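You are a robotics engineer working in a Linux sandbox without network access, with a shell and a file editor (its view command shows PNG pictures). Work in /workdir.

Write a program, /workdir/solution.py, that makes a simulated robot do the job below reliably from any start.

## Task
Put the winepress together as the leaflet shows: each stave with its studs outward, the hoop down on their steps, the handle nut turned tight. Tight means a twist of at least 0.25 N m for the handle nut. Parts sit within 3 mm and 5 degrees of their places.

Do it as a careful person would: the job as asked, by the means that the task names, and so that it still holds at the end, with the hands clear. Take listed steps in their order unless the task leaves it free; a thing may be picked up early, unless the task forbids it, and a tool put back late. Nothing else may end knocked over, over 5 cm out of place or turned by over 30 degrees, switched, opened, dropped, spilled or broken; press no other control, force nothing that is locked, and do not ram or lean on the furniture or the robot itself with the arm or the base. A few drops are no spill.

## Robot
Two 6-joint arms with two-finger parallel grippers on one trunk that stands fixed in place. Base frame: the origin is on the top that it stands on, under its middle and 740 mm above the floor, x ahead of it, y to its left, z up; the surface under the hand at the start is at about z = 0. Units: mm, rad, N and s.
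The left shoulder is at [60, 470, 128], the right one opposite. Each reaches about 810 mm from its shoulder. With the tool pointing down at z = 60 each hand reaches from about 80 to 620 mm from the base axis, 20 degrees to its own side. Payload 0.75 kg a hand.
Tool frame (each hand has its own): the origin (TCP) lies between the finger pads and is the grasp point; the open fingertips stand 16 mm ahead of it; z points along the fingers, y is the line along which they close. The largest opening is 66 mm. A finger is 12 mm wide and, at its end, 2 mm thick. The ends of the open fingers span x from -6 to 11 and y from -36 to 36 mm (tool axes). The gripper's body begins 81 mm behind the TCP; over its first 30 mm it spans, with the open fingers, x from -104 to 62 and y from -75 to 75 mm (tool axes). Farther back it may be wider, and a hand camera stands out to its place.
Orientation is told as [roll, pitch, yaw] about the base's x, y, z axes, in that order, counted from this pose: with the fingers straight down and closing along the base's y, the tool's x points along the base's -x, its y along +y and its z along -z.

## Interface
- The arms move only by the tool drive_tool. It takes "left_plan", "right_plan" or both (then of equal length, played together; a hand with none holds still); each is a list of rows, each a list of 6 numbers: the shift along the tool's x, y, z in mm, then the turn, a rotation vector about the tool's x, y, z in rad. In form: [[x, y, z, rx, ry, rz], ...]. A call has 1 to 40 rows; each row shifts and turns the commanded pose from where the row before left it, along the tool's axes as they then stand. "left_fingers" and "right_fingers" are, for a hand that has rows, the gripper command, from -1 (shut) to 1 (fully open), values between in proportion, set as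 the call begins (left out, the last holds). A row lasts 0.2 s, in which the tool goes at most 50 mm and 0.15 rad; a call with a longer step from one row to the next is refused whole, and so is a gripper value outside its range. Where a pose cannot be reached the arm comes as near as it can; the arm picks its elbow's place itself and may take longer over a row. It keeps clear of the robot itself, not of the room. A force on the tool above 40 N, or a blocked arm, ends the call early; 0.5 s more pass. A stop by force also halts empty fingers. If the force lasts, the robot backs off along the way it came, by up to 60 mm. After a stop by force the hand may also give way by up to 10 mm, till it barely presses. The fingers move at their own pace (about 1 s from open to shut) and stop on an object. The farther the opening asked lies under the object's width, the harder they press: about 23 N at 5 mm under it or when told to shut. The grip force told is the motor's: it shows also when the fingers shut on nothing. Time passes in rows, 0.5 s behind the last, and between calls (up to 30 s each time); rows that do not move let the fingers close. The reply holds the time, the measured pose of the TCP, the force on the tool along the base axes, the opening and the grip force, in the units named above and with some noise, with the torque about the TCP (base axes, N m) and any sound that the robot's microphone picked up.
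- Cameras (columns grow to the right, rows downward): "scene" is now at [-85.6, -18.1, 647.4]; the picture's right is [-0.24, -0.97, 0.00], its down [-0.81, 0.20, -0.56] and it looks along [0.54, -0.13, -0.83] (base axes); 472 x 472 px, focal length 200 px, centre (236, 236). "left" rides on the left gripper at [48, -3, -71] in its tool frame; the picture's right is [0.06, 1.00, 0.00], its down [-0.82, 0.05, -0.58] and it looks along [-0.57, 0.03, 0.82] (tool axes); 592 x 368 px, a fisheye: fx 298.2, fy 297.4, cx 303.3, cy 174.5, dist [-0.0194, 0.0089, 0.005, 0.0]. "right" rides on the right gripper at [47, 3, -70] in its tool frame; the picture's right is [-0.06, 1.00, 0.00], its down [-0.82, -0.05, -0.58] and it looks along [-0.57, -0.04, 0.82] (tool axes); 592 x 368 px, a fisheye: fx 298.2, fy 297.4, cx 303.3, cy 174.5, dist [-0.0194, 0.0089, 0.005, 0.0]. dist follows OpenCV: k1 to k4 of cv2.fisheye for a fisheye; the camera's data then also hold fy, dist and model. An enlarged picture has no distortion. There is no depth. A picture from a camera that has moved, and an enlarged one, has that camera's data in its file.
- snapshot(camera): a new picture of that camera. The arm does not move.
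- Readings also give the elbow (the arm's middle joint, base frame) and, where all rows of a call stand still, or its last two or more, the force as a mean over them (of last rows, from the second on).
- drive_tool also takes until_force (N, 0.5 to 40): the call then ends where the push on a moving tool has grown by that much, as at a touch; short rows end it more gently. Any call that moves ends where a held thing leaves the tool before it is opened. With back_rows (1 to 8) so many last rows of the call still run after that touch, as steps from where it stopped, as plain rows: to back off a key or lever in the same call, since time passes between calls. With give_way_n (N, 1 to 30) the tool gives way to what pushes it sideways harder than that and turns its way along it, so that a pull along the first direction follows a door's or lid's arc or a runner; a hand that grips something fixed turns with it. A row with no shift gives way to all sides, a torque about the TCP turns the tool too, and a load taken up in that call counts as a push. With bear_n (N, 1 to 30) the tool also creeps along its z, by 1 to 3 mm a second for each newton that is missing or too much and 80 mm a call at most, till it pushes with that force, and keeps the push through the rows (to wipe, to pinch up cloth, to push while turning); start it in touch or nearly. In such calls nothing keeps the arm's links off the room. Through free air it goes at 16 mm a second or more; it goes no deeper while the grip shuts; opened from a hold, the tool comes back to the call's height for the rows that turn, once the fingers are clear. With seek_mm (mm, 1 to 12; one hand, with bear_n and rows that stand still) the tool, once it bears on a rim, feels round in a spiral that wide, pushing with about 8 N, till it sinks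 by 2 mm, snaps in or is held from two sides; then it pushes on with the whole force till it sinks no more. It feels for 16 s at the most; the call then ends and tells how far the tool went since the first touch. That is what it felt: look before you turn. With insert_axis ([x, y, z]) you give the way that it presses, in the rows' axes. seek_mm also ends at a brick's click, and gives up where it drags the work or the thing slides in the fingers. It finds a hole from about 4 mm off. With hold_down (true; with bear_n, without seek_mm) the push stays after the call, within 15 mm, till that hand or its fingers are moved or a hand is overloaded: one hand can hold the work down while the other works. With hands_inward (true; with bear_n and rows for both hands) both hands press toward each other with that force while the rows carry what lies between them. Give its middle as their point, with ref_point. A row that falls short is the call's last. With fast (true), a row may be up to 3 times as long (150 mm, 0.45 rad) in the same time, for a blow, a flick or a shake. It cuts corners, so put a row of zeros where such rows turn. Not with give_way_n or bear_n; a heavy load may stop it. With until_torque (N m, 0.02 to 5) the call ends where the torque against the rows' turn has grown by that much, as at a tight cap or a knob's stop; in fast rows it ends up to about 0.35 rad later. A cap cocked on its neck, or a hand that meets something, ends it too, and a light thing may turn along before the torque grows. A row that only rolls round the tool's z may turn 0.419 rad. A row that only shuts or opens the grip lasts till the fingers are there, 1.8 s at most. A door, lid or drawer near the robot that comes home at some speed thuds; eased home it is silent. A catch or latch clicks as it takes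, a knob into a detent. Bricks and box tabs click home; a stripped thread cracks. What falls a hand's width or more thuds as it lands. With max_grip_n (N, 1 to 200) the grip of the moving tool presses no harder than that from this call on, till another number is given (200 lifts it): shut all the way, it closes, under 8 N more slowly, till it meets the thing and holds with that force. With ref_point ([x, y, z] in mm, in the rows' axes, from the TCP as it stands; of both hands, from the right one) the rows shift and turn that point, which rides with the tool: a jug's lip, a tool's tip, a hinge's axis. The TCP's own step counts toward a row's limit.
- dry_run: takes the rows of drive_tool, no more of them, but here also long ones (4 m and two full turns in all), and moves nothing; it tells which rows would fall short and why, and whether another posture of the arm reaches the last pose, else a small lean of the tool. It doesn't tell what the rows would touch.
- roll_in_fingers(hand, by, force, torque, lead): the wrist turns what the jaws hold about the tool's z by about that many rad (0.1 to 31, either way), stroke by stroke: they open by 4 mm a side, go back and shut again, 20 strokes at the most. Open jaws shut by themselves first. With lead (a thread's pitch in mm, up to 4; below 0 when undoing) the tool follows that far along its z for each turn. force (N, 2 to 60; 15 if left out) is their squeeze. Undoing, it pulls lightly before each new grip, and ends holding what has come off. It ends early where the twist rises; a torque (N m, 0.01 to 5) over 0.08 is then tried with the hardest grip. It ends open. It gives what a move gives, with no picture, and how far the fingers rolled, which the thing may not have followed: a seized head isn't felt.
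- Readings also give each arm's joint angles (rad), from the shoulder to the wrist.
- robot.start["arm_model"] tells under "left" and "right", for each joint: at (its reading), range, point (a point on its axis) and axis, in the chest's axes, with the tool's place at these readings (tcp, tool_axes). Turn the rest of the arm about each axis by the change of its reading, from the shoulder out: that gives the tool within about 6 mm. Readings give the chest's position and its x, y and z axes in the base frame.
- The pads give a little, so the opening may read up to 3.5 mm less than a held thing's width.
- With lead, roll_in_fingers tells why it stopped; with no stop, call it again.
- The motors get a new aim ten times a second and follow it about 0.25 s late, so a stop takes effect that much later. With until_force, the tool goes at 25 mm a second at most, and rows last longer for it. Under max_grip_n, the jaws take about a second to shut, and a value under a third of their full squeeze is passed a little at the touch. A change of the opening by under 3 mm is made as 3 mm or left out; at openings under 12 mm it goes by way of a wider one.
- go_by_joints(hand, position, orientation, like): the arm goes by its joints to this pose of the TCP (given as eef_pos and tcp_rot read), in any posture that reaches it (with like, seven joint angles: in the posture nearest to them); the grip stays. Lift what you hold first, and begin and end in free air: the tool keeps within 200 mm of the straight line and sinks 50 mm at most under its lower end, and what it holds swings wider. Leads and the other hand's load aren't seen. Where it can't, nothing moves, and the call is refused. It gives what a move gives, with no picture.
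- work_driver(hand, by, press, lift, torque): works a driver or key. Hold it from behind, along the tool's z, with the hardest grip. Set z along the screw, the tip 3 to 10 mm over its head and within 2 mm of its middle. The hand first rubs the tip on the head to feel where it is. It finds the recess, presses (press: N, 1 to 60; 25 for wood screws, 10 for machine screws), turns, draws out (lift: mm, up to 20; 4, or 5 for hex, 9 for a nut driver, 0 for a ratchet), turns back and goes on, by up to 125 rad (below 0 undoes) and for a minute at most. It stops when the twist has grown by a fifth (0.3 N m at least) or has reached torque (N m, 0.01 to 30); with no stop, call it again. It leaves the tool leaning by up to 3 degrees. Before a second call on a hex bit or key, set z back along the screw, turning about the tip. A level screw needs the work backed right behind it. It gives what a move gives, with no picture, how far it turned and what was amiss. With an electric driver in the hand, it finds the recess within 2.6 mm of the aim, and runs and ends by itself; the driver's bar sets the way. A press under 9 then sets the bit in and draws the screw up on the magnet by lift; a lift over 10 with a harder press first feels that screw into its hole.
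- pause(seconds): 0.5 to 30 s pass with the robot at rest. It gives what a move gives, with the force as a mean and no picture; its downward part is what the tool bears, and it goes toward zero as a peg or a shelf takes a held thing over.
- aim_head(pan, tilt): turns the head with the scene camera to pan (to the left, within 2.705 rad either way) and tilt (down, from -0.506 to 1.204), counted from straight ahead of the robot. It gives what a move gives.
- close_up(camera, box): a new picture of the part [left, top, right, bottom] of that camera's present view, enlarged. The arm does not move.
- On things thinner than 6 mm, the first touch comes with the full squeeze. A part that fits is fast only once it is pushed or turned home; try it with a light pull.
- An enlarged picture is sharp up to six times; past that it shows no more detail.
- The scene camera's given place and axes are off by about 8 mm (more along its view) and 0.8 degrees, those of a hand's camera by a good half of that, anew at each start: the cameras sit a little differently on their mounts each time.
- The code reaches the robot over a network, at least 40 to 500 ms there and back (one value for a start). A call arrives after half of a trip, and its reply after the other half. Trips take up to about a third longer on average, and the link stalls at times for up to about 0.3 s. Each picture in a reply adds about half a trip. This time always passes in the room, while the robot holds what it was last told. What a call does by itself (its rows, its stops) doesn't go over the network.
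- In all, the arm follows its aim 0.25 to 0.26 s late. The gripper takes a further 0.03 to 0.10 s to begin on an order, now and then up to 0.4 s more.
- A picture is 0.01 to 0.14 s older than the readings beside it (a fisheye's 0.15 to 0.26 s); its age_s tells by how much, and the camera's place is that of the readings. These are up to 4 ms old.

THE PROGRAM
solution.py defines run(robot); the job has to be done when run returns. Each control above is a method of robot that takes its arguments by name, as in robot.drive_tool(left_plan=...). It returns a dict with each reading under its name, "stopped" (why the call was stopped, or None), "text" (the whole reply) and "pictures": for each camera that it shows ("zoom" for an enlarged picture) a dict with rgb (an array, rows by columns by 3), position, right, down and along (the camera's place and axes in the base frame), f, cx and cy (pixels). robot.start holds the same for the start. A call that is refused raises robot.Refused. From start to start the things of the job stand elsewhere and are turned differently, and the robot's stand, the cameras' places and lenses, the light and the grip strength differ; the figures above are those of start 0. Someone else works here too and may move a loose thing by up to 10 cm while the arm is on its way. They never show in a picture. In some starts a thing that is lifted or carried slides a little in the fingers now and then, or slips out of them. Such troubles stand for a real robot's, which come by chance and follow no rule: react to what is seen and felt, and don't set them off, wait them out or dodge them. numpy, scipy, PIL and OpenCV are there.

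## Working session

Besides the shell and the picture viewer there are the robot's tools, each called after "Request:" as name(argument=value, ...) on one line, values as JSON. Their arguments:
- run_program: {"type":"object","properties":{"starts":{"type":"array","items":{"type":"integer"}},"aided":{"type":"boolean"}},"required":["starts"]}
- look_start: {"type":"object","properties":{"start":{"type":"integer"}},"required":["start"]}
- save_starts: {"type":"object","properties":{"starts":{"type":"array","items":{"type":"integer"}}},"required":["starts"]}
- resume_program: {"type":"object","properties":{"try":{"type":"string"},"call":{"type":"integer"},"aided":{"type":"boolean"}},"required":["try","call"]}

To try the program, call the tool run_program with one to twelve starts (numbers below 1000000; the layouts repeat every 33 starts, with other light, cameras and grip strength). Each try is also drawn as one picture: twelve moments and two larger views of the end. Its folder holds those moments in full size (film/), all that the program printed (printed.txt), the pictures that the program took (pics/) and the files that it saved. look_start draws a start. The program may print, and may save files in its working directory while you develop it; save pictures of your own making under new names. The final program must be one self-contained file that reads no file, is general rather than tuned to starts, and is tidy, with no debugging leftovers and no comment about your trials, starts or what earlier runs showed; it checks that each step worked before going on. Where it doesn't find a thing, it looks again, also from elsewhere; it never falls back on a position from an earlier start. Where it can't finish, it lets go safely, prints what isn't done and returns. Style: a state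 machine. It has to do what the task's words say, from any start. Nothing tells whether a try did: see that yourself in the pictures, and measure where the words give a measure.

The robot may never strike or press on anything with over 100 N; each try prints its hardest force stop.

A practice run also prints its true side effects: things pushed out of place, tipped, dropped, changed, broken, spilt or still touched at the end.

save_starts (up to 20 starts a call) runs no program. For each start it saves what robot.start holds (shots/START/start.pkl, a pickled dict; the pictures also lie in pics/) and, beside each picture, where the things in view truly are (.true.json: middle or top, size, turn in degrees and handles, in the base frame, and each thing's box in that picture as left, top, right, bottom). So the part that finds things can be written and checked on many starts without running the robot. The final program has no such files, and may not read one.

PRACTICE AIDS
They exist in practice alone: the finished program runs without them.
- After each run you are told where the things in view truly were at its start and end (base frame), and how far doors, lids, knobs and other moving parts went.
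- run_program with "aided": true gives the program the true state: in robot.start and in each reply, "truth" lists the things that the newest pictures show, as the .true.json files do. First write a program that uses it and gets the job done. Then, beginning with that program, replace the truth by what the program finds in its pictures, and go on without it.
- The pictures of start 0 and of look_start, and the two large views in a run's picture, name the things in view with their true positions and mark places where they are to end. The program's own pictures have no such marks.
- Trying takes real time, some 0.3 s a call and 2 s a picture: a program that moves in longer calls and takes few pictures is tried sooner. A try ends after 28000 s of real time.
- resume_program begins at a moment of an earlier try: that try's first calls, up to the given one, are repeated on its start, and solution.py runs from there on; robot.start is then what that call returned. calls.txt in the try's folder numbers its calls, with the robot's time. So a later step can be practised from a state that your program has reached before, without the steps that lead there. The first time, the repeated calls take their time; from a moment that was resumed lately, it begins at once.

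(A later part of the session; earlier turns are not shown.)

Request:
run_program(starts=[200,154,155,156,157,158,159,160,161,162,163,164])

```text
start 200: the program ran to its end; ended at 1346 s after 716 calls; force stops 0; side effects: none; picture: runs/046_start200/film.png
truly, at the start (base frame, mm): press pan middle [200.0, -37.0, 100.0], turned -92.0 degrees; stave middle [343.0, 376.0, 62.0], turned -83.0 degrees; stave middle [349.0, 328.0, 62.0], turned -83.0 degrees; stave middle [356.0, 281.0, 62.0], turned -83.0 degrees; stave middle [362.0, 233.0, 62.0], turned -83.0 degrees; stave middle [368.0, 186.0, 62.0], turned -83.0 degrees; stave middle [294.0, 370.0, 62.0], turned -83.0 degrees; stave middle [300.0, 322.0, 62.0], turned -83.0 degrees; stave middle [306.0, 274.0, 62.0], turned -83.0 degrees; stave middle [312.0, 227.0, 62.0], turned -83.0 degrees; stave middle [318.0, 179.0, 62.0], turned -83.0 degrees; hoop middle [411.0, -299.0, 9.0], turned -93.0 degrees; drain disc middle [240.0, -234.0, 11.0], turned -93.0 degrees; pressing plate middle [241.0, -384.0, 15.0], turned 100.0 degrees; spacer block middle [292.0, -521.0, 15.0], turned 115.0 degrees; spacer block middle [654.0, -268.0, 15.0], turned 89.0 degrees
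truly, at the end (base frame, mm): press pan middle [200.0, -37.0, 100.0], turned -92.0 degrees; stave middle [266.0, -59.0, 118.0], turned 71.0 degrees; stave middle [242.0, -88.0, 118.0], turned 34.0 degrees; stave middle [205.0, -100.0, 118.0], turned -2.0 degrees; stave middle [168.0, -87.0, 118.0], turned -38.0 degrees; stave middle [147.0, -55.0, 118.0], turned -74.0 degrees; stave middle [267.0, -20.0, 118.0], turned 106.0 degrees; stave middle [245.0, 12.0, 118.0], turned 142.0 degrees; stave middle [209.0, 24.0, 118.0], turned 178.0 degrees; stave middle [171.0, 14.0, 118.0], turned -146.0 degrees; stave middle [147.0, -16.0, 118.0], turned -109.0 degrees; hoop middle [205.0, -38.0, 161.0], turned -46.0 degrees; drain disc middle [207.0, -38.0, 73.0], turned -71.0 degrees; pressing plate middle [207.0, -38.0, 99.0], turned 146.0 degrees; spacer block middle [207.0, -38.0, 159.0], turned -163.0 degrees; spacer block middle [207.0, -38.0, 129.0], turned -152.0 degrees
The winepress is together and its nut is tight.

start 154: the program ran to its end; ended at 1660 s after 877 calls; force stops 0; side effects: none; picture: runs/046_start154/film.png
truly, at the start (base frame, mm): press pan middle [329.0, -36.0, 100.0], turned -81.0 degrees; stave middle [428.0, 320.0, 62.0], turned -95.0 degrees; stave middle [423.0, 273.0, 62.0], turned -95.0 degrees; stave middle [419.0, 225.0, 62.0], turned -95.0 degrees; stave middle [414.0, 177.0, 62.0], turned -95.0 degrees; stave middle [410.0, 129.0, 62.0], turned -95.0 degrees; stave middle [378.0, 325.0, 62.0], turned -95.0 degrees; stave middle [373.0, 277.0, 62.0], turned -95.0 degrees; stave middle [369.0, 229.0, 62.0], turned -95.0 degrees; stave middle [365.0, 182.0, 62.0], turned -95.0 degrees; stave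 middle [360.0, 134.0, 62.0], turned -95.0 degrees; hoop middle [418.0, -440.0, 9.0], turned 78.0 degrees; drain disc middle [378.0, -260.0, 11.0], turned -110.0 degrees; pressing plate middle [208.0, -366.0, 15.0], turned 3.0 degrees; spacer block middle [187.0, -218.0, 15.0], turned 0.0 degrees; spacer block middle [266.0, -515.0, 15.0], turned 178.0 degrees
truly, at the end (base frame, mm): press pan middle [329.0, -36.0, 100.0], turned -81.0 degrees; stave middle [398.0, -45.0, 118.0], turned 82.0 degrees; stave middle [381.0, -80.0, 118.0], turned 45.0 degrees; stave middle [347.0, -97.0, 118.0], turned 9.0 degrees; stave middle [308.0, -91.0, 118.0], turned -27.0 degrees; stave middle [280.0, -64.0, 118.0], turned -63.0 degrees; stave middle [392.0, -6.0, 118.0], turned 117.0 degrees; stave middle [365.0, 21.0, 118.0], turned 153.0 degrees; stave middle [326.0, 26.0, 118.0], turned -171.0 degrees; stave middle [291.0, 9.0, 118.0], turned -135.0 degrees; stave middle [274.0, -26.0, 118.0], turned -99.0 degrees; hoop middle [335.0, -35.0, 161.0], turned -176.0 degrees; drain disc middle [337.0, -36.0, 73.0], turned -148.0 degrees; pressing plate middle [337.0, -36.0, 99.0], turned 156.0 degrees; spacer block middle [336.0, -36.0, 159.0], turned 77.0 degrees; spacer block middle [336.0, -36.0, 129.0], turned -28.0 degrees
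The winepress is together and its nut is tight.

start 155: the program ran to its end; ended at 1163 s after 645 calls; force stops 0; side effects: none; picture: runs/046_start155/film.png
truly, at the start (base frame, mm): press pan middle [168.0, 57.0, 100.0], turned 176.0 degrees; stave middle [369.0, 382.0, 62.0], turned -90.0 degrees; stave middle [369.0, 334.0, 62.0], turned -90.0 degrees; stave middle [369.0, 286.0, 62.0], turned -90.0 degrees; stave middle [368.0, 238.0, 62.0], turned -90.0 degrees; stave middle [368.0, 190.0, 62.0], turned -90.0 degrees; stave middle [319.0, 382.0, 62.0], turned -90.0 degrees; stave middle [319.0, 334.0, 62.0], turned -90.0 degrees; stave middle [319.0, 286.0, 62.0], turned -90.0 degrees; stave middle [318.0, 238.0, 62.0], turned -90.0 degrees; stave middle [318.0, 190.0, 62.0], turned -90.0 degrees; hoop middle [322.0, -167.0, 9.0], turned -88.0 degrees; drain disc middle [160.0, -135.0, 11.0], turned -90.0 degrees; pressing plate middle [16.0, -194.0, 15.0], turned 48.0 degrees; spacer block middle [266.0, -299.0, 15.0], turned -1.0 degrees; spacer block middle [342.0, -352.0, 15.0], turned -139.0 degrees
truly, at the end (base frame, mm): press pan middle [168.0, 57.0, 100.0], turned 176.0 degrees; stave middle [144.0, -8.0, 118.0], turned -22.0 degrees; stave middle [114.0, 17.0, 118.0], turned -58.0 degrees; stave middle [105.0, 55.0, 118.0], turned -94.0 degrees; stave middle [119.0, 91.0, 118.0], turned -130.0 degrees; stave middle [152.0, 111.0, 118.0], turned -166.0 degrees; stave middle [183.0, -11.0, 118.0], turned 14.0 degrees; stave middle [215.0, 10.0, 118.0], turned 50.0 degrees; stave middle [230.0, 46.0, 118.0], turned 86.0 degrees; stave middle [220.0, 84.0, 118.0], turned 122.0 degrees; stave middle [190.0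, 109.0, 118.0], turned 158.0 degrees; hoop middle [166.0, 49.0, 161.0], turned -135.0 degrees; drain disc middle [167.0, 50.0, 73.0], turned 9.0 degrees; pressing plate middle [167.0, 51.0, 99.0], turned 98.0 degrees; spacer block middle [167.0, 50.0, 159.0], turned -47.0 degrees; spacer block middle [168.0, 51.0, 129.0], turned -160.0 degrees
The winepress is together and its nut is tight.

start 156: the program ran to its end; ended at 1317 s after 756 calls; force stops 0; side effects: none; picture: runs/046_start156/film.png
truly, at the start (base frame, mm): press pan middle [324.0, 14.0, 100.0], turned -92.0 degrees; stave middle [451.0, 402.0, 62.0], turned -89.0 degrees; stave middle [451.0, 354.0, 62.0], turned -89.0 degrees; stave middle [452.0, 306.0, 62.0], turned -89.0 degrees; stave middle [453.0, 258.0, 62.0], turned -89.0 degrees; stave middle [454.0, 210.0, 62.0], turned -89.0 degrees; stave middle [401.0, 402.0, 62.0], turned -89.0 degrees; stave middle [401.0, 354.0, 62.0], turned -89.0 degrees; stave middle [402.0, 306.0, 62.0], turned -89.0 degrees; stave middle [403.0, 258.0, 62.0], turned -89.0 degrees; stave middle [404.0, 210.0, 62.0], turned -89.0 degrees; hoop middle [459.0, -236.0, 9.0], turned -70.0 degrees; drain disc middle [118.0, -103.0, 11.0], turned 156.0 degrees; pressing plate middle [210.0, -274.0, 15.0], turned -93.0 degrees; spacer block middle [243.0, -389.0, 15.0], turned -65.0 degrees; spacer block middle [612.0, -314.0, 15.0], turned 47.0 degrees
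truly, at the end (base frame, mm): press pan middle [324.0, 14.0, 100.0], turned -92.0 degrees; stave middle [390.0, -9.0, 118.0], turned 70.0 degrees; stave middle [366.0, -39.0, 118.0], turned 34.0 degrees; stave middle [328.0, -50.0, 118.0], turned -2.0 degrees; stave middle [292.0, -36.0, 118.0], turned -38.0 degrees; stave middle [270.0, -4.0, 118.0], turned -74.0 degrees; stave middle [392.0, 31.0, 118.0], turned 106.0 degrees; stave middle [370.0, 63.0, 118.0], turned 142.0 degrees; stave middle [333.0, 76.0, 118.0], turned 178.0 degrees; stave middle [296.0, 66.0, 118.0], turned -146.0 degrees; stave middle [272.0, 36.0, 118.0], turned -110.0 degrees; hoop middle [331.0, 12.0, 161.0], turned -107.0 degrees; drain disc middle [331.0, 13.0, 73.0], turned -170.0 degrees; pressing plate middle [331.0, 13.0, 99.0], turned -12.0 degrees; spacer block middle [331.0, 14.0, 159.0], turned -114.0 degrees; spacer block middle [331.0, 14.0, 129.0], turned 57.0 degrees
The winepress is together and its nut is tight.

start 157: the program ran to its end; ended at 1550 s after 742 calls; force stops 0; side effects: none; picture: runs/046_start157/film.png
truly, at the start (base frame, mm): press pan middle [335.0, 165.0, 100.0], turned -89.0 degrees; stave middle [315.0, 567.0, 62.0], turned -68.0 degrees; stave middle [332.0, 523.0, 62.0], turned -68.0 degrees; stave middle [350.0, 478.0, 62.0], turned -68.0 degrees; stave middle [367.0, 433.0, 62.0], turned -68.0 degrees; stave middle [385.0, 389.0, 62.0], turned -68.0 degrees; stave middle [268.0, 549.0, 62.0], turned -68.0 degrees; stave middle [286.0, 504.0, 62.0], turned -68.0 degrees; stave middle [303.0, 460.0, 62.0], turned -68.0 degrees; stave middle [321.0, 415.0, 62.0], turned -68.0 degrees; stave middle [338.0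, 370.0, 62.0], turned -68.0 degrees; hoop middle [414.0, -59.0, 9.0], turned -98.0 degrees; drain disc middle [210.0, -73.0, 11.0], turned -115.0 degrees; pressing plate middle [179.0, -257.0, 15.0], turned -40.0 degrees; spacer block middle [461.0, -303.0, 15.0], turned -113.0 degrees; spacer block middle [512.0, -216.0, 15.0], turned 154.0 degrees
truly, at the end (base frame, mm): press pan middle [335.0, 165.0, 100.0], turned -89.0 degrees; stave middle [402.0, 147.0, 118.0], turned 73.0 degrees; stave middle [380.0, 115.0, 118.0], turned 37.0 degrees; stave middle [343.0, 103.0, 118.0], turned 1.0 degrees; stave middle [306.0, 114.0, 118.0], turned -35.0 degrees; stave middle [282.0, 145.0, 118.0], turned -71.0 degrees; stave middle [401.0, 186.0, 118.0], turned 109.0 degrees; stave middle [378.0, 217.0, 118.0], turned 145.0 degrees; stave middle [341.0, 228.0, 118.0], turned -179.0 degrees; stave middle [304.0, 216.0, 118.0], turned -143.0 degrees; stave middle [282.0, 184.0, 118.0], turned -107.0 degrees; hoop middle [341.0, 165.0, 161.0], turned -135.0 degrees; drain disc middle [342.0, 166.0, 73.0], turned -90.0 degrees; pressing plate middle [342.0, 166.0, 99.0], turned -2.0 degrees; spacer block middle [342.0, 166.0, 159.0], turned -40.0 degrees; spacer block middle [342.0, 165.0, 129.0], turned -134.0 degrees
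The winepress is together and its nut is tight.

start 158: the program ran to its end; ended at 1297 s after 697 calls; force stops 0; side effects: none; picture: runs/046_start158/film.png
truly, at the start (base frame, mm): press pan middle [327.0, 61.0, 100.0], turned -96.0 degrees; stave middle [384.0, 459.0, 62.0], turned -97.0 degrees; stave middle [378.0, 411.0, 62.0], turned -97.0 degrees; stave middle [372.0, 364.0, 62.0], turned -97.0 degrees; stave middle [367.0, 316.0, 62.0], turned -97.0 degrees; stave middle [361.0, 269.0, 62.0], turned -97.0 degrees; stave middle [334.0, 465.0, 62.0], turned -97.0 degrees; stave middle [329.0, 417.0, 62.0], turned -97.0 degrees; stave middle [323.0, 370.0, 62.0], turned -97.0 degrees; stave middle [317.0, 322.0, 62.0], turned -97.0 degrees; stave middle [311.0, 275.0, 62.0], turned -97.0 degrees; hoop middle [451.0, -191.0, 9.0], turned -81.0 degrees; drain disc middle [165.0, -133.0, 11.0], turned -113.0 degrees; pressing plate middle [202.0, -313.0, 15.0], turned -55.0 degrees; spacer block middle [351.0, -401.0, 15.0], turned 81.0 degrees; spacer block middle [472.0, -345.0, 15.0], turned 121.0 degrees
truly, at the end (base frame, mm): press pan middle [327.0, 61.0, 100.0], turned -96.0 degrees; stave middle [391.0, 35.0, 118.0], turned 66.0 degrees; stave middle [365.0, 6.0, 118.0], turned 30.0 degrees; stave middle [327.0, -2.0, 118.0], turned -7.0 degrees; stave middle [292.0, 14.0, 118.0], turned -42.0 degrees; stave middle [273.0, 48.0, 118.0], turned -78.0 degrees; stave middle [396.0, 73.0, 118.0], turned 102.0 degrees; stave middle [376.0, 107.0, 118.0], turned 138.0 degrees; stave middle [341.0, 123.0, 118.0], turned 174.0 degrees; stave middle [303.0, 115.0, 118.0], turned -150.0 degrees; stave middle [277.0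, 87.0, 118.0], turned -114.0 degrees; hoop middle [334.0, 60.0, 161.0], turned 17.0 degrees; drain disc middle [334.0, 61.0, 73.0], turned -107.0 degrees; pressing plate middle [334.0, 60.0, 99.0], turned 83.0 degrees; spacer block middle [334.0, 60.0, 159.0], turned -56.0 degrees; spacer block middle [334.0, 61.0, 129.0], turned -77.0 degrees
The winepress is together and its nut is tight.

start 159: the program ran to its end; ended at 1546 s after 712 calls; force stops 0; side effects: none; picture: runs/046_start159/film.png
truly, at the start (base frame, mm): press pan middle [294.0, 58.0, 100.0], turned 180.0 degrees; stave middle [413.0, 450.0, 62.0], turned -113.0 degrees; stave middle [394.0, 406.0, 62.0], turned -113.0 degrees; stave middle [376.0, 362.0, 62.0], turned -113.0 degrees; stave middle [357.0, 318.0, 62.0], turned -113.0 degrees; stave middle [339.0, 273.0, 62.0], turned -113.0 degrees; stave middle [367.0, 470.0, 62.0], turned -113.0 degrees; stave middle [348.0, 425.0, 62.0], turned -113.0 degrees; stave middle [330.0, 381.0, 62.0], turned -113.0 degrees; stave middle [311.0, 337.0, 62.0], turned -113.0 degrees; stave middle [293.0, 293.0, 62.0], turned -113.0 degrees; hoop middle [447.0, -198.0, 9.0], turned -87.0 degrees; drain disc middle [235.0, -155.0, 11.0], turned -93.0 degrees; pressing plate middle [86.0, -278.0, 15.0], turned 91.0 degrees; spacer block middle [300.0, -379.0, 15.0], turned 46.0 degrees; spacer block middle [465.0, -393.0, 15.0], turned 54.0 degrees
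truly, at the end (base frame, mm): press pan middle [294.0, 58.0, 100.0], turned 180.0 degrees; stave middle [313.0, -10.0, 118.0], turned 18.0 degrees; stave middle [345.0, 13.0, 118.0], turned 54.0 degrees; stave middle [357.0, 50.0, 118.0], turned 90.0 degrees; stave middle [345.0, 88.0, 118.0], turned 126.0 degrees; stave middle [314.0, 110.0, 118.0], turned 162.0 degrees; stave middle [275.0, -9.0, 118.0], turned -18.0 degrees; stave middle [243.0, 14.0, 118.0], turned -54.0 degrees; stave middle [231.0, 51.0, 118.0], turned -90.0 degrees; stave middle [244.0, 88.0, 118.0], turned -126.0 degrees; stave middle [275.0, 110.0, 118.0], turned -162.0 degrees; hoop middle [295.0, 50.0, 161.0], turned 3.0 degrees; drain disc middle [294.0, 50.0, 73.0], turned -16.0 degrees; pressing plate middle [294.0, 51.0, 99.0], turned -119.0 degrees; spacer block middle [294.0, 50.0, 159.0], turned -104.0 degrees; spacer block middle [294.0, 51.0, 129.0], turned 47.0 degrees
approach: the hoop is not where it was
The winepress is together and its nut is tight.

start 160: the program ran to its end; ended at 1338 s after 671 calls; force stops 0; side effects: none; picture: runs/046_start160/film.png
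truly, at the start (base frame, mm): press pan middle [377.0, 54.0, 100.0], turned -92.0 degrees; stave middle [298.0, 455.0, 62.0], turned -83.0 degrees; stave middle [303.0, 407.0, 62.0], turned -83.0 degrees; stave middle [309.0, 359.0, 62.0], turned -83.0 degrees; stave middle [315.0, 312.0, 62.0], turned -83.0 degrees; stave middle [321.0, 264.0, 62.0], turned -83.0 degrees; stave middle [248.0, 449.0, 62.0], turned -83.0 degrees; stave middle [254.0, 401.0, 62.0], turned -83.0 degrees; stave middle [260.0, 353.0, 62.0], turned -83.0 degrees; stave middle [265.0, 306.0, 62.0], turned -83.0 degrees; stave middle [271.0, 258.0, 62.0], turned -83.0 degrees; hoop middle [435.0, -146.0, 9.0], turned -86.0 degrees; drain disc middle [193.0, -137.0, 11.0], turned -99.0 degrees; pressing plate middle [183.0, -281.0, 15.0], turned -105.0 degrees; spacer block middle [346.0, -288.0, 15.0], turned -175.0 degrees; spacer block middle [384.0, -384.0, 15.0], turned 71.0 degrees
truly, at the end (base frame, mm): press pan middle [377.0, 54.0, 100.0], turned -92.0 degrees; stave middle [444.0, 32.0, 118.0], turned 70.0 degrees; stave middle [420.0, 2.0, 118.0], turned 34.0 degrees; stave middle [382.0, -9.0, 118.0], turned -2.0 degrees; stave middle [346.0, 4.0, 118.0], turned -37.0 degrees; stave middle [324.0, 36.0, 118.0], turned -74.0 degrees; stave middle [445.0, 72.0, 118.0], turned 106.0 degrees; stave middle [423.0, 103.0, 118.0], turned 143.0 degrees; stave middle [386.0, 116.0, 118.0], turned 178.0 degrees; stave middle [349.0, 105.0, 118.0], turned -146.0 degrees; stave middle [325.0, 75.0, 118.0], turned -110.0 degrees; hoop middle [384.0, 54.0, 161.0], turned -148.0 degrees; drain disc middle [384.0, 54.0, 73.0], turned -52.0 degrees; pressing plate middle [385.0, 54.0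, 99.0], turned 60.0 degrees; spacer block middle [385.0, 54.0, 129.0], turned 15.0 degrees; spacer block middle [385.0, 54.0, 159.0], turned -75.0 degrees
The winepress is together and its nut is tight.

start 161: the program ran to its end; ended at 1576 s after 784 calls; force stops 0; side effects: none; picture: runs/046_start161/film.png
truly, at the start (base frame, mm): press pan middle [369.0, -3.0, 100.0], turned -93.0 degrees; stave middle [411.0, 415.0, 62.0], turned -89.0 degrees; stave middle [412.0, 367.0, 62.0], turned -89.0 degrees; stave middle [412.0, 319.0, 62.0], turned -89.0 degrees; stave middle [413.0, 271.0, 62.0], turned -89.0 degrees; stave middle [414.0, 223.0, 62.0], turned -89.0 degrees; stave middle [361.0, 414.0, 62.0], turned -89.0 degrees; stave middle [362.0, 366.0, 62.0], turned -89.0 degrees; stave middle [362.0, 318.0, 62.0], turned -89.0 degrees; stave middle [363.0, 270.0, 62.0], turned -89.0 degrees; stave middle [364.0, 222.0, 62.0], turned -89.0 degrees; hoop middle [435.0, -218.0, 9.0], turned 176.0 degrees; drain disc middle [122.0, -98.0, 11.0], turned 29.0 degrees; pressing plate middle [247.0, -372.0, 15.0], turned -9.0 degrees; spacer block middle [376.0, -371.0, 15.0], turned -83.0 degrees; spacer block middle [578.0, -358.0, 15.0], turned 140.0 degrees
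truly, at the end (base frame, mm): press pan middle [369.0, -3.0, 100.0], turned -93.0 degrees; stave middle [435.0, -25.0, 118.0], turned 69.0 degrees; stave middle [411.0, -56.0, 118.0], turned 33.0 degrees; stave middle [373.0, -66.0, 118.0], turned -3.0 degrees; stave middle [337.0, -53.0, 118.0], turned -39.0 degrees; stave middle [315.0, -20.0, 118.0], turned -75.0 degrees; stave middle [437.0, 13.0, 118.0], turned 105.0 degrees; stave middle [415.0, 46.0, 118.0], turned 141.0 degrees; stave middle [379.0, 59.0, 118.0], turned 177.0 degrees; stave middle [341.0, 49.0, 118.0], turned -147.0 degrees; stave middle [317.0, 18.0, 118.0], turned -111.0 degrees; hoop middle [376.0, -3.0, 161.0], turned -91.0 degrees; drain disc middle [376.0, -4.0, 73.0], turned 73.0 degrees; pressing plate middle [375.0, -4.0, 99.0], turned 95.0 degrees; spacer block middle [376.0, -4.0, 159.0], turned 33.0 degrees; spacer block middle [376.0, -4.0, 129.0], turned -130.0 degrees
The winepress is together and its nut is tight.

start 162: the program ran to its end; ended at 1452 s after 695 calls; force stops 0; side effects: none; picture: runs/046_start162/film.png
truly, at the start (base frame, mm): press pan middle [246.0, -57.0, 100.0], turned -87.0 degrees; stave middle [209.0, 357.0, 62.0], turned -80.0 degrees; stave middle [217.0, 310.0, 62.0], turned -80.0 degrees; stave middle [225.0, 262.0, 62.0], turned -80.0 degrees; stave middle [234.0, 215.0, 62.0], turned -80.0 degrees; stave middle [242.0, 168.0, 62.0], turned -80.0 degrees; stave middle [159.0, 348.0, 62.0], turned -80.0 degrees; stave middle [168.0, 301.0, 62.0], turned -80.0 degrees; stave middle [176.0, 254.0, 62.0], turned -80.0 degrees; stave middle [185.0, 206.0, 62.0], turned -80.0 degrees; stave middle [193.0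, 159.0, 62.0], turned -80.0 degrees; hoop middle [329.0, -261.0, 9.0], turned 97.0 degrees; drain disc middle [95.0, -256.0, 11.0], turned -76.0 degrees; pressing plate middle [410.0, -433.0, 15.0], turned -179.0 degrees; spacer block middle [277.0, -417.0, 15.0], turned 170.0 degrees; spacer block middle [630.0, -280.0, 15.0], turned 132.0 degrees
truly, at the end (base frame, mm): press pan middle [246.0, -57.0, 100.0], turned -87.0 degrees; stave middle [314.0, -73.0, 118.0], turned 75.0 degrees; stave middle [293.0, -106.0, 118.0], turned 39.0 degrees; stave middle [249.0, 6.0, 118.0], turned -177.0 degrees; stave middle [213.0, -8.0, 118.0], turned -140.0 degrees; stave middle [192.0, -41.0, 118.0], turned -105.0 degrees; stave middle [312.0, -34.0, 118.0], turned 111.0 degrees; stave middle [287.0, -4.0, 118.0], turned 147.0 degrees; stave middle [219.0, -110.0, 118.0], turned -33.0 degrees; stave middle [194.0, -80.0, 118.0], turned -69.0 degrees; stave middle [256.0, -120.0, 118.0], turned 3.0 degrees; hoop middle [254.0, -57.0, 161.0], turned 135.0 degrees; drain disc middle [253.0, -56.0, 73.0], turned -97.0 degrees; pressing plate middle [253.0, -56.0, 99.0], turned -117.0 degrees; spacer block middle [254.0, -56.0, 159.0], turned -139.0 degrees; spacer block middle [253.0, -56.0, 129.0], turned 171.0 degrees
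The winepress is together and its nut is tight.

start 163: the program ran to its end; ended at 1418 s after 761 calls; force stops 0; side effects: none; picture: runs/046_start163/film.png
truly, at the start (base frame, mm): press pan middle [334.0, -46.0, 100.0], turned -91.0 degrees; stave middle [389.0, 307.0, 62.0], turned -86.0 degrees; stave middle [392.0, 259.0, 62.0], turned -86.0 degrees; stave middle [395.0, 211.0, 62.0], turned -86.0 degrees; stave middle [399.0, 163.0, 62.0], turned -86.0 degrees; stave middle [402.0, 116.0, 62.0], turned -86.0 degrees; stave middle [339.0, 304.0, 62.0], turned -86.0 degrees; stave middle [342.0, 256.0, 62.0], turned -86.0 degrees; stave middle [345.0, 208.0, 62.0], turned -86.0 degrees; stave middle [349.0, 160.0, 62.0], turned -86.0 degrees; stave middle [352.0, 112.0, 62.0], turned -86.0 degrees; hoop middle [437.0, -281.0, 9.0], turned -85.0 degrees; drain disc middle [290.0, -242.0, 11.0], turned -88.0 degrees; pressing plate middle [93.0, -309.0, 15.0], turned 142.0 degrees; spacer block middle [467.0, -469.0, 15.0], turned 158.0 degrees; spacer block middle [298.0, -479.0, 15.0], turned -11.0 degrees
truly, at the end (base frame, mm): press pan middle [334.0, -46.0, 100.0], turned -91.0 degrees; stave middle [401.0, -67.0, 118.0], turned 71.0 degrees; stave middle [378.0, -98.0, 118.0], turned 35.0 degrees; stave middle [340.0, -110.0, 118.0], turned -1.0 degrees; stave middle [304.0, -97.0, 118.0], turned -37.0 degrees; stave middle [281.0, -65.0, 118.0], turned -73.0 degrees; stave middle [401.0, -27.0, 118.0], turned 107.0 degrees; stave middle [379.0, 4.0, 118.0], turned 143.0 degrees; stave middle [342.0, 16.0, 118.0], turned 179.0 degrees; stave middle [305.0, 5.0, 118.0], turned -145.0 degrees; stave middle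 [281.0, -27.0, 118.0], turned -109.0 degrees; hoop middle [341.0, -47.0, 161.0], turned -3.0 degrees; drain disc middle [341.0, -46.0, 73.0], turned -150.0 degrees; pressing plate middle [341.0, -47.0, 99.0], turned -41.0 degrees; spacer block middle [342.0, -47.0, 129.0], turned -83.0 degrees; spacer block middle [340.0, -47.0, 159.0], turned 131.0 degrees
The winepress is together and its nut is tight.

start 164: the program ran to its end; ended at 1376 s after 763 calls; force stops 0; side effects: none; picture: runs/046_start164/film.png
truly, at the start (base frame, mm): press pan middle [304.0, -45.0, 100.0], turned -84.0 degrees; stave middle [401.0, 321.0, 62.0], turned -86.0 degrees; stave middle [404.0, 273.0, 62.0], turned -86.0 degrees; stave middle [407.0, 225.0, 62.0], turned -86.0 degrees; stave middle [410.0, 177.0, 62.0], turned -86.0 degrees; stave middle [413.0, 129.0, 62.0], turned -86.0 degrees; stave middle [351.0, 318.0, 62.0], turned -86.0 degrees; stave middle [354.0, 270.0, 62.0], turned -86.0 degrees; stave middle [357.0, 222.0, 62.0], turned -86.0 degrees; stave middle [360.0, 174.0, 62.0], turned -86.0 degrees; stave middle [363.0, 126.0, 62.0], turned -86.0 degrees; hoop middle [421.0, -259.0, 9.0], turned -80.0 degrees; drain disc middle [224.0, -235.0, 11.0], turned -2.0 degrees; pressing plate middle [204.0, -381.0, 15.0], turned -151.0 degrees; spacer block middle [366.0, -424.0, 15.0], turned 103.0 degrees; spacer block middle [561.0, -239.0, 15.0], turned 89.0 degrees
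truly, at the end (base frame, mm): press pan middle [304.0, -45.0, 100.0], turned -84.0 degrees; stave middle [373.0, -58.0, 118.0], turned 78.0 degrees; stave middle [353.0, -92.0, 118.0], turned 42.0 degrees; stave middle [317.0, -107.0, 118.0], turned 6.0 degrees; stave middle [279.0, -99.0, 118.0], turned -30.0 degrees; stave middle [253.0, -70.0, 118.0], turned -66.0 degrees; stave middle [369.0, -19.0, 118.0], turned 114.0 degrees; stave middle [343.0, 10.0, 118.0], turned 150.0 degrees; stave middle [305.0, 18.0, 118.0], turned -174.0 degrees; stave middle [269.0, 2.0, 118.0], turned -138.0 degrees; stave middle [250.0, -31.0, 118.0], turned -102.0 degrees; hoop middle [311.0, -44.0, 161.0], turned -13.0 degrees; drain disc middle [311.0, -45.0, 73.0], turned 88.0 degrees; pressing plate middle [311.0, -44.0, 99.0], turned 95.0 degrees; spacer block middle [311.0, -44.0, 159.0], turned -72.0 degrees; spacer block middle [312.0, -45.0, 129.0], turned 130.0 degrees
approach: the spacer block is not where it was
The winepress is together and its nut is tight.
```

```bash
cd /workdir; cp -r src tmp/src_046; cp solution.py tmp/solution_046.py; cat dev/ends.py; python dev/ends.py 046; cat src/70_nut.py
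```

```text
"""montage of the last scene close-up of each run"""
import sys,glob,os
from PIL import Image,ImageDraw
D=sorted(glob.glob(f'/workdir/runs/{sys.argv[1]}*')); W=290; cols=4
M=Image.new('RGB',(W*cols,W*((len(D)+cols-1)//cols)))
for i,d in enumerate(D):
    F=sorted(glob.glob(d+'/pics/*zoom.png'),key=lambda f:int(os.path.basename(f).split('_')[0]))
    im=Image.open(F[-1]).convert('RGB'); im.thumbnail((W,W)); ImageDraw.Draw(im).text((3,3),os.path.basename(d),fill=(255,255,0)); M.paste(im,(i%cols*W,i//cols*W))
M.save('/workdir/tmp/m.png')
# ---------------------------------------------------------------- tightening the nut

FORK_OPENING, FORK_PLAY = 54.0, 1.0
HANDLE_LEVEL = 30.0
ON_SPINDLE = (0.5, 0.5, 3.0, 0.005, 0.005, 1.0)
ROLL_LIMIT = 2.6
TWIST = 0.55
MOST_STROKES = 22


class Fork:
    """Screws the nut down. The open fingers straddle its handle, and the wrist rolls it on by half turns.

    The fingers come from straight above, or lean from the shoulder's side as little as the arm's reach allows.
    """

    def __init__(self, room, nut, level):
        self.room, self.nut, self.level = room, nut, level
        self.arm = min(room.arms, key=lambda arm: length(arm.chain.shoulder - nut.middle))
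        self.strokes, self.friction = 0, 0.0
        for self.lean in np.arange(0.0, 0.45, 0.04):
            angles = self.arm.chain.solve(self.tool(0.0, lifted=True))
            if angles is not None and angles[2] - self.arm.chain.crook > 0.5:
                break

    @property
    def height(self):
        return self.nut.pose[2, 3] - self.level

    @property
    def rolled(self):
        """The wrist's angle, counted clockwise as seen from above."""
        return self.arm.chain.sense * self.arm.angles[5]

    @property
    def twist(self):
        return float(self.arm.reading("wrist_torque") @ -self.arm.tool[:3, 2]) - self.friction

    def tool(self, yaw, lifted):
        """The tool's pose with the fingers to either side of a handle at this yaw, or just clear above it."""
        middle = self.nut.pose[:3, 3] + HANDLE_LEVEL * UP
        along = leaning(bearing_of(middle - self.arm.chain.shoulder), self.lean)[:, 2]
        across = unit(np.cross(along, heading(yaw)))
        depth = -17.0 - 28.0 * math.tan(self.lean) if lifted else 7.0 + 20.0 * math.tan(self.lean)
        return pose(middle + (depth - FINGERTIP[2]) * along, np.c_[np.cross(across, along), across, along])

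    def sight(self):
        """Finds how high the nut is and how its handle stands."""
        nut = self.nut
        starts = [(0, 0, z, 0, 0, yaw) for z in (-2, 2) for yaw in np.arange(-1.5, 1.6, 0.3)]
        fit = self.room.fit_twice_seen(self.arm, nut, ON_SPINDLE, ON_SPINDLE, starts)
        note("nut", fit, fit.x[:6], self.height + fit.x[2])
        if fit.support < 0.5:
            raise Setback("the handle nut is not to be seen on the spindle")
        nut.pose = standing(np.r_[self.room.pan.pose[:2, 3], fit.pose[2, 3]], yaw_of(fit.pose))

    def wound_back(self, lifted):
        """The joint angles that put the fork over the handle, with the wrist rolled back."""
        postures = [self.arm.posture(self.tool(yaw_of(self.nut.pose) + turn, lifted)) for turn in (0, math.pi)]
        return min(postures, key=lambda angles: abs(self.arm.chain.sense * angles[5] + ROLL_LIMIT / 2))

    def hover(self):
        arm, angles = self.arm, self.wound_back(lifted=True)
        if abs(arm.opening - FORK_OPENING) > 3:
            arm.set_fingers(FORK_OPENING)
        if length(arm.tool[:3, 3] - arm.chain.forward(angles)[:3, 3]) > 10:
            self.room.park(self.room.other(arm))
            self.room.space(arm, FORK_OPENING).go(angles)
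        elif abs(arm.angles[5] - angles[5]) > 0.1:
            arm.travel([angles])

    def roll(self, end, step, **options):
        others, rolls = self.arm.angles[:5], np.linspace(self.rolled, end, 2 + int(abs(end - self.rolled) / step))
        path = [np.r_[others, self.arm.chain.sense * roll] for roll in rolls[1:]]
        return self.arm.follow(path, touching=True, **options)

    def stroke(self):
        """Turns the nut on as far as the wrist goes, and tells whether it came to a stop on the way."""
        arm, self.strokes = self.arm, self.strokes + 1
        self.hover()
        if self.strokes % 4 == 1:
            self.sight()
            self.hover()
        arm.glide(arm.chain.forward(self.wound_back(lifted=False)), 10.0)
        start = self.rolled
        self.roll(start + FORK_PLAY / 2, 0.14)
        self.friction += self.twist
        stopped = self.roll(ROLL_LIMIT, 0.14 if self.height > 2 * PITCH else 0.1, until_torque=0.25)
        self.nut.pose = screwed(self.nut.pose, max(self.rolled - start - FORK_PLAY, 0.0))
        note("stroke", None, None, round(self.lean, 2), round(self.height, 1), round(self.friction, 2), round(self.twist, 2), stopped)
        return stopped is not None

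    def pull_tight(self):
        """Rolls on in small steps, and tells whether the twist has reached its mark twice running."""
        arm, start, reached = self.arm, self.rolled, 0
        for _ in range(20):
            if reached == 2 or self.rolled > ROLL_LIMIT + 0.25:
                break
            arm.drive([arm.command @ standing([0, 0, 0], 0.03)] * 3)
            reached = reached + 1 if self.twist > TWIST else 0
            note("twist", None, None, round(self.rolled - start, 3), round(self.twist, 2))
        self.nut.pose = screwed(self.nut.pose, self.rolled - start)
        return reached == 2

    def withdraw(self):
        """Eases the fingers off the handle and lifts them clear."""
        arm = self.arm
        self.roll(self.rolled - FORK_PLAY / 2, 0.14)
        arm.glide(pose(self.tool(0.0, lifted=True)[:3, 3], arm.tool[:3, :3]), 10.0, touching=True)
```

View /workdir/tmp/m.png

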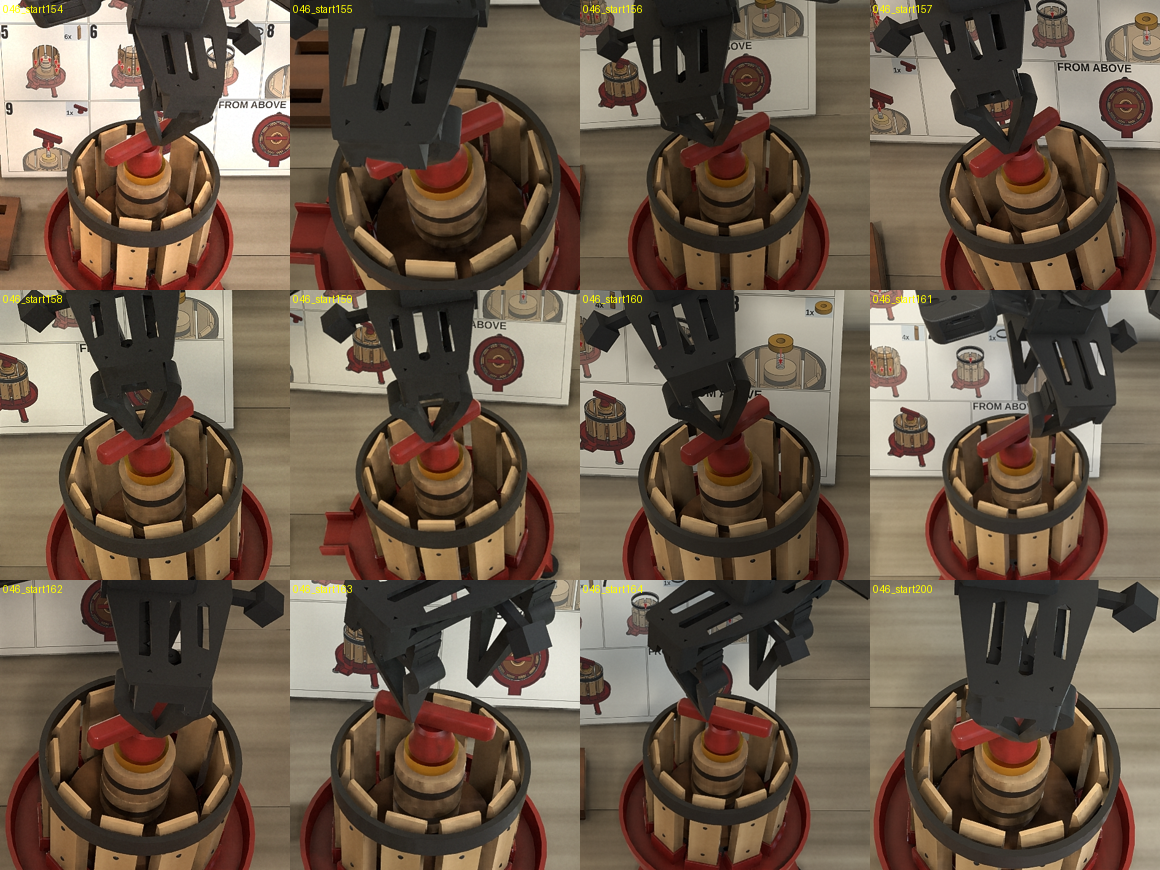

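```bash
cd /workdir
cmp solution.py tmp/solution_046.py && echo same
```

```text
same
```

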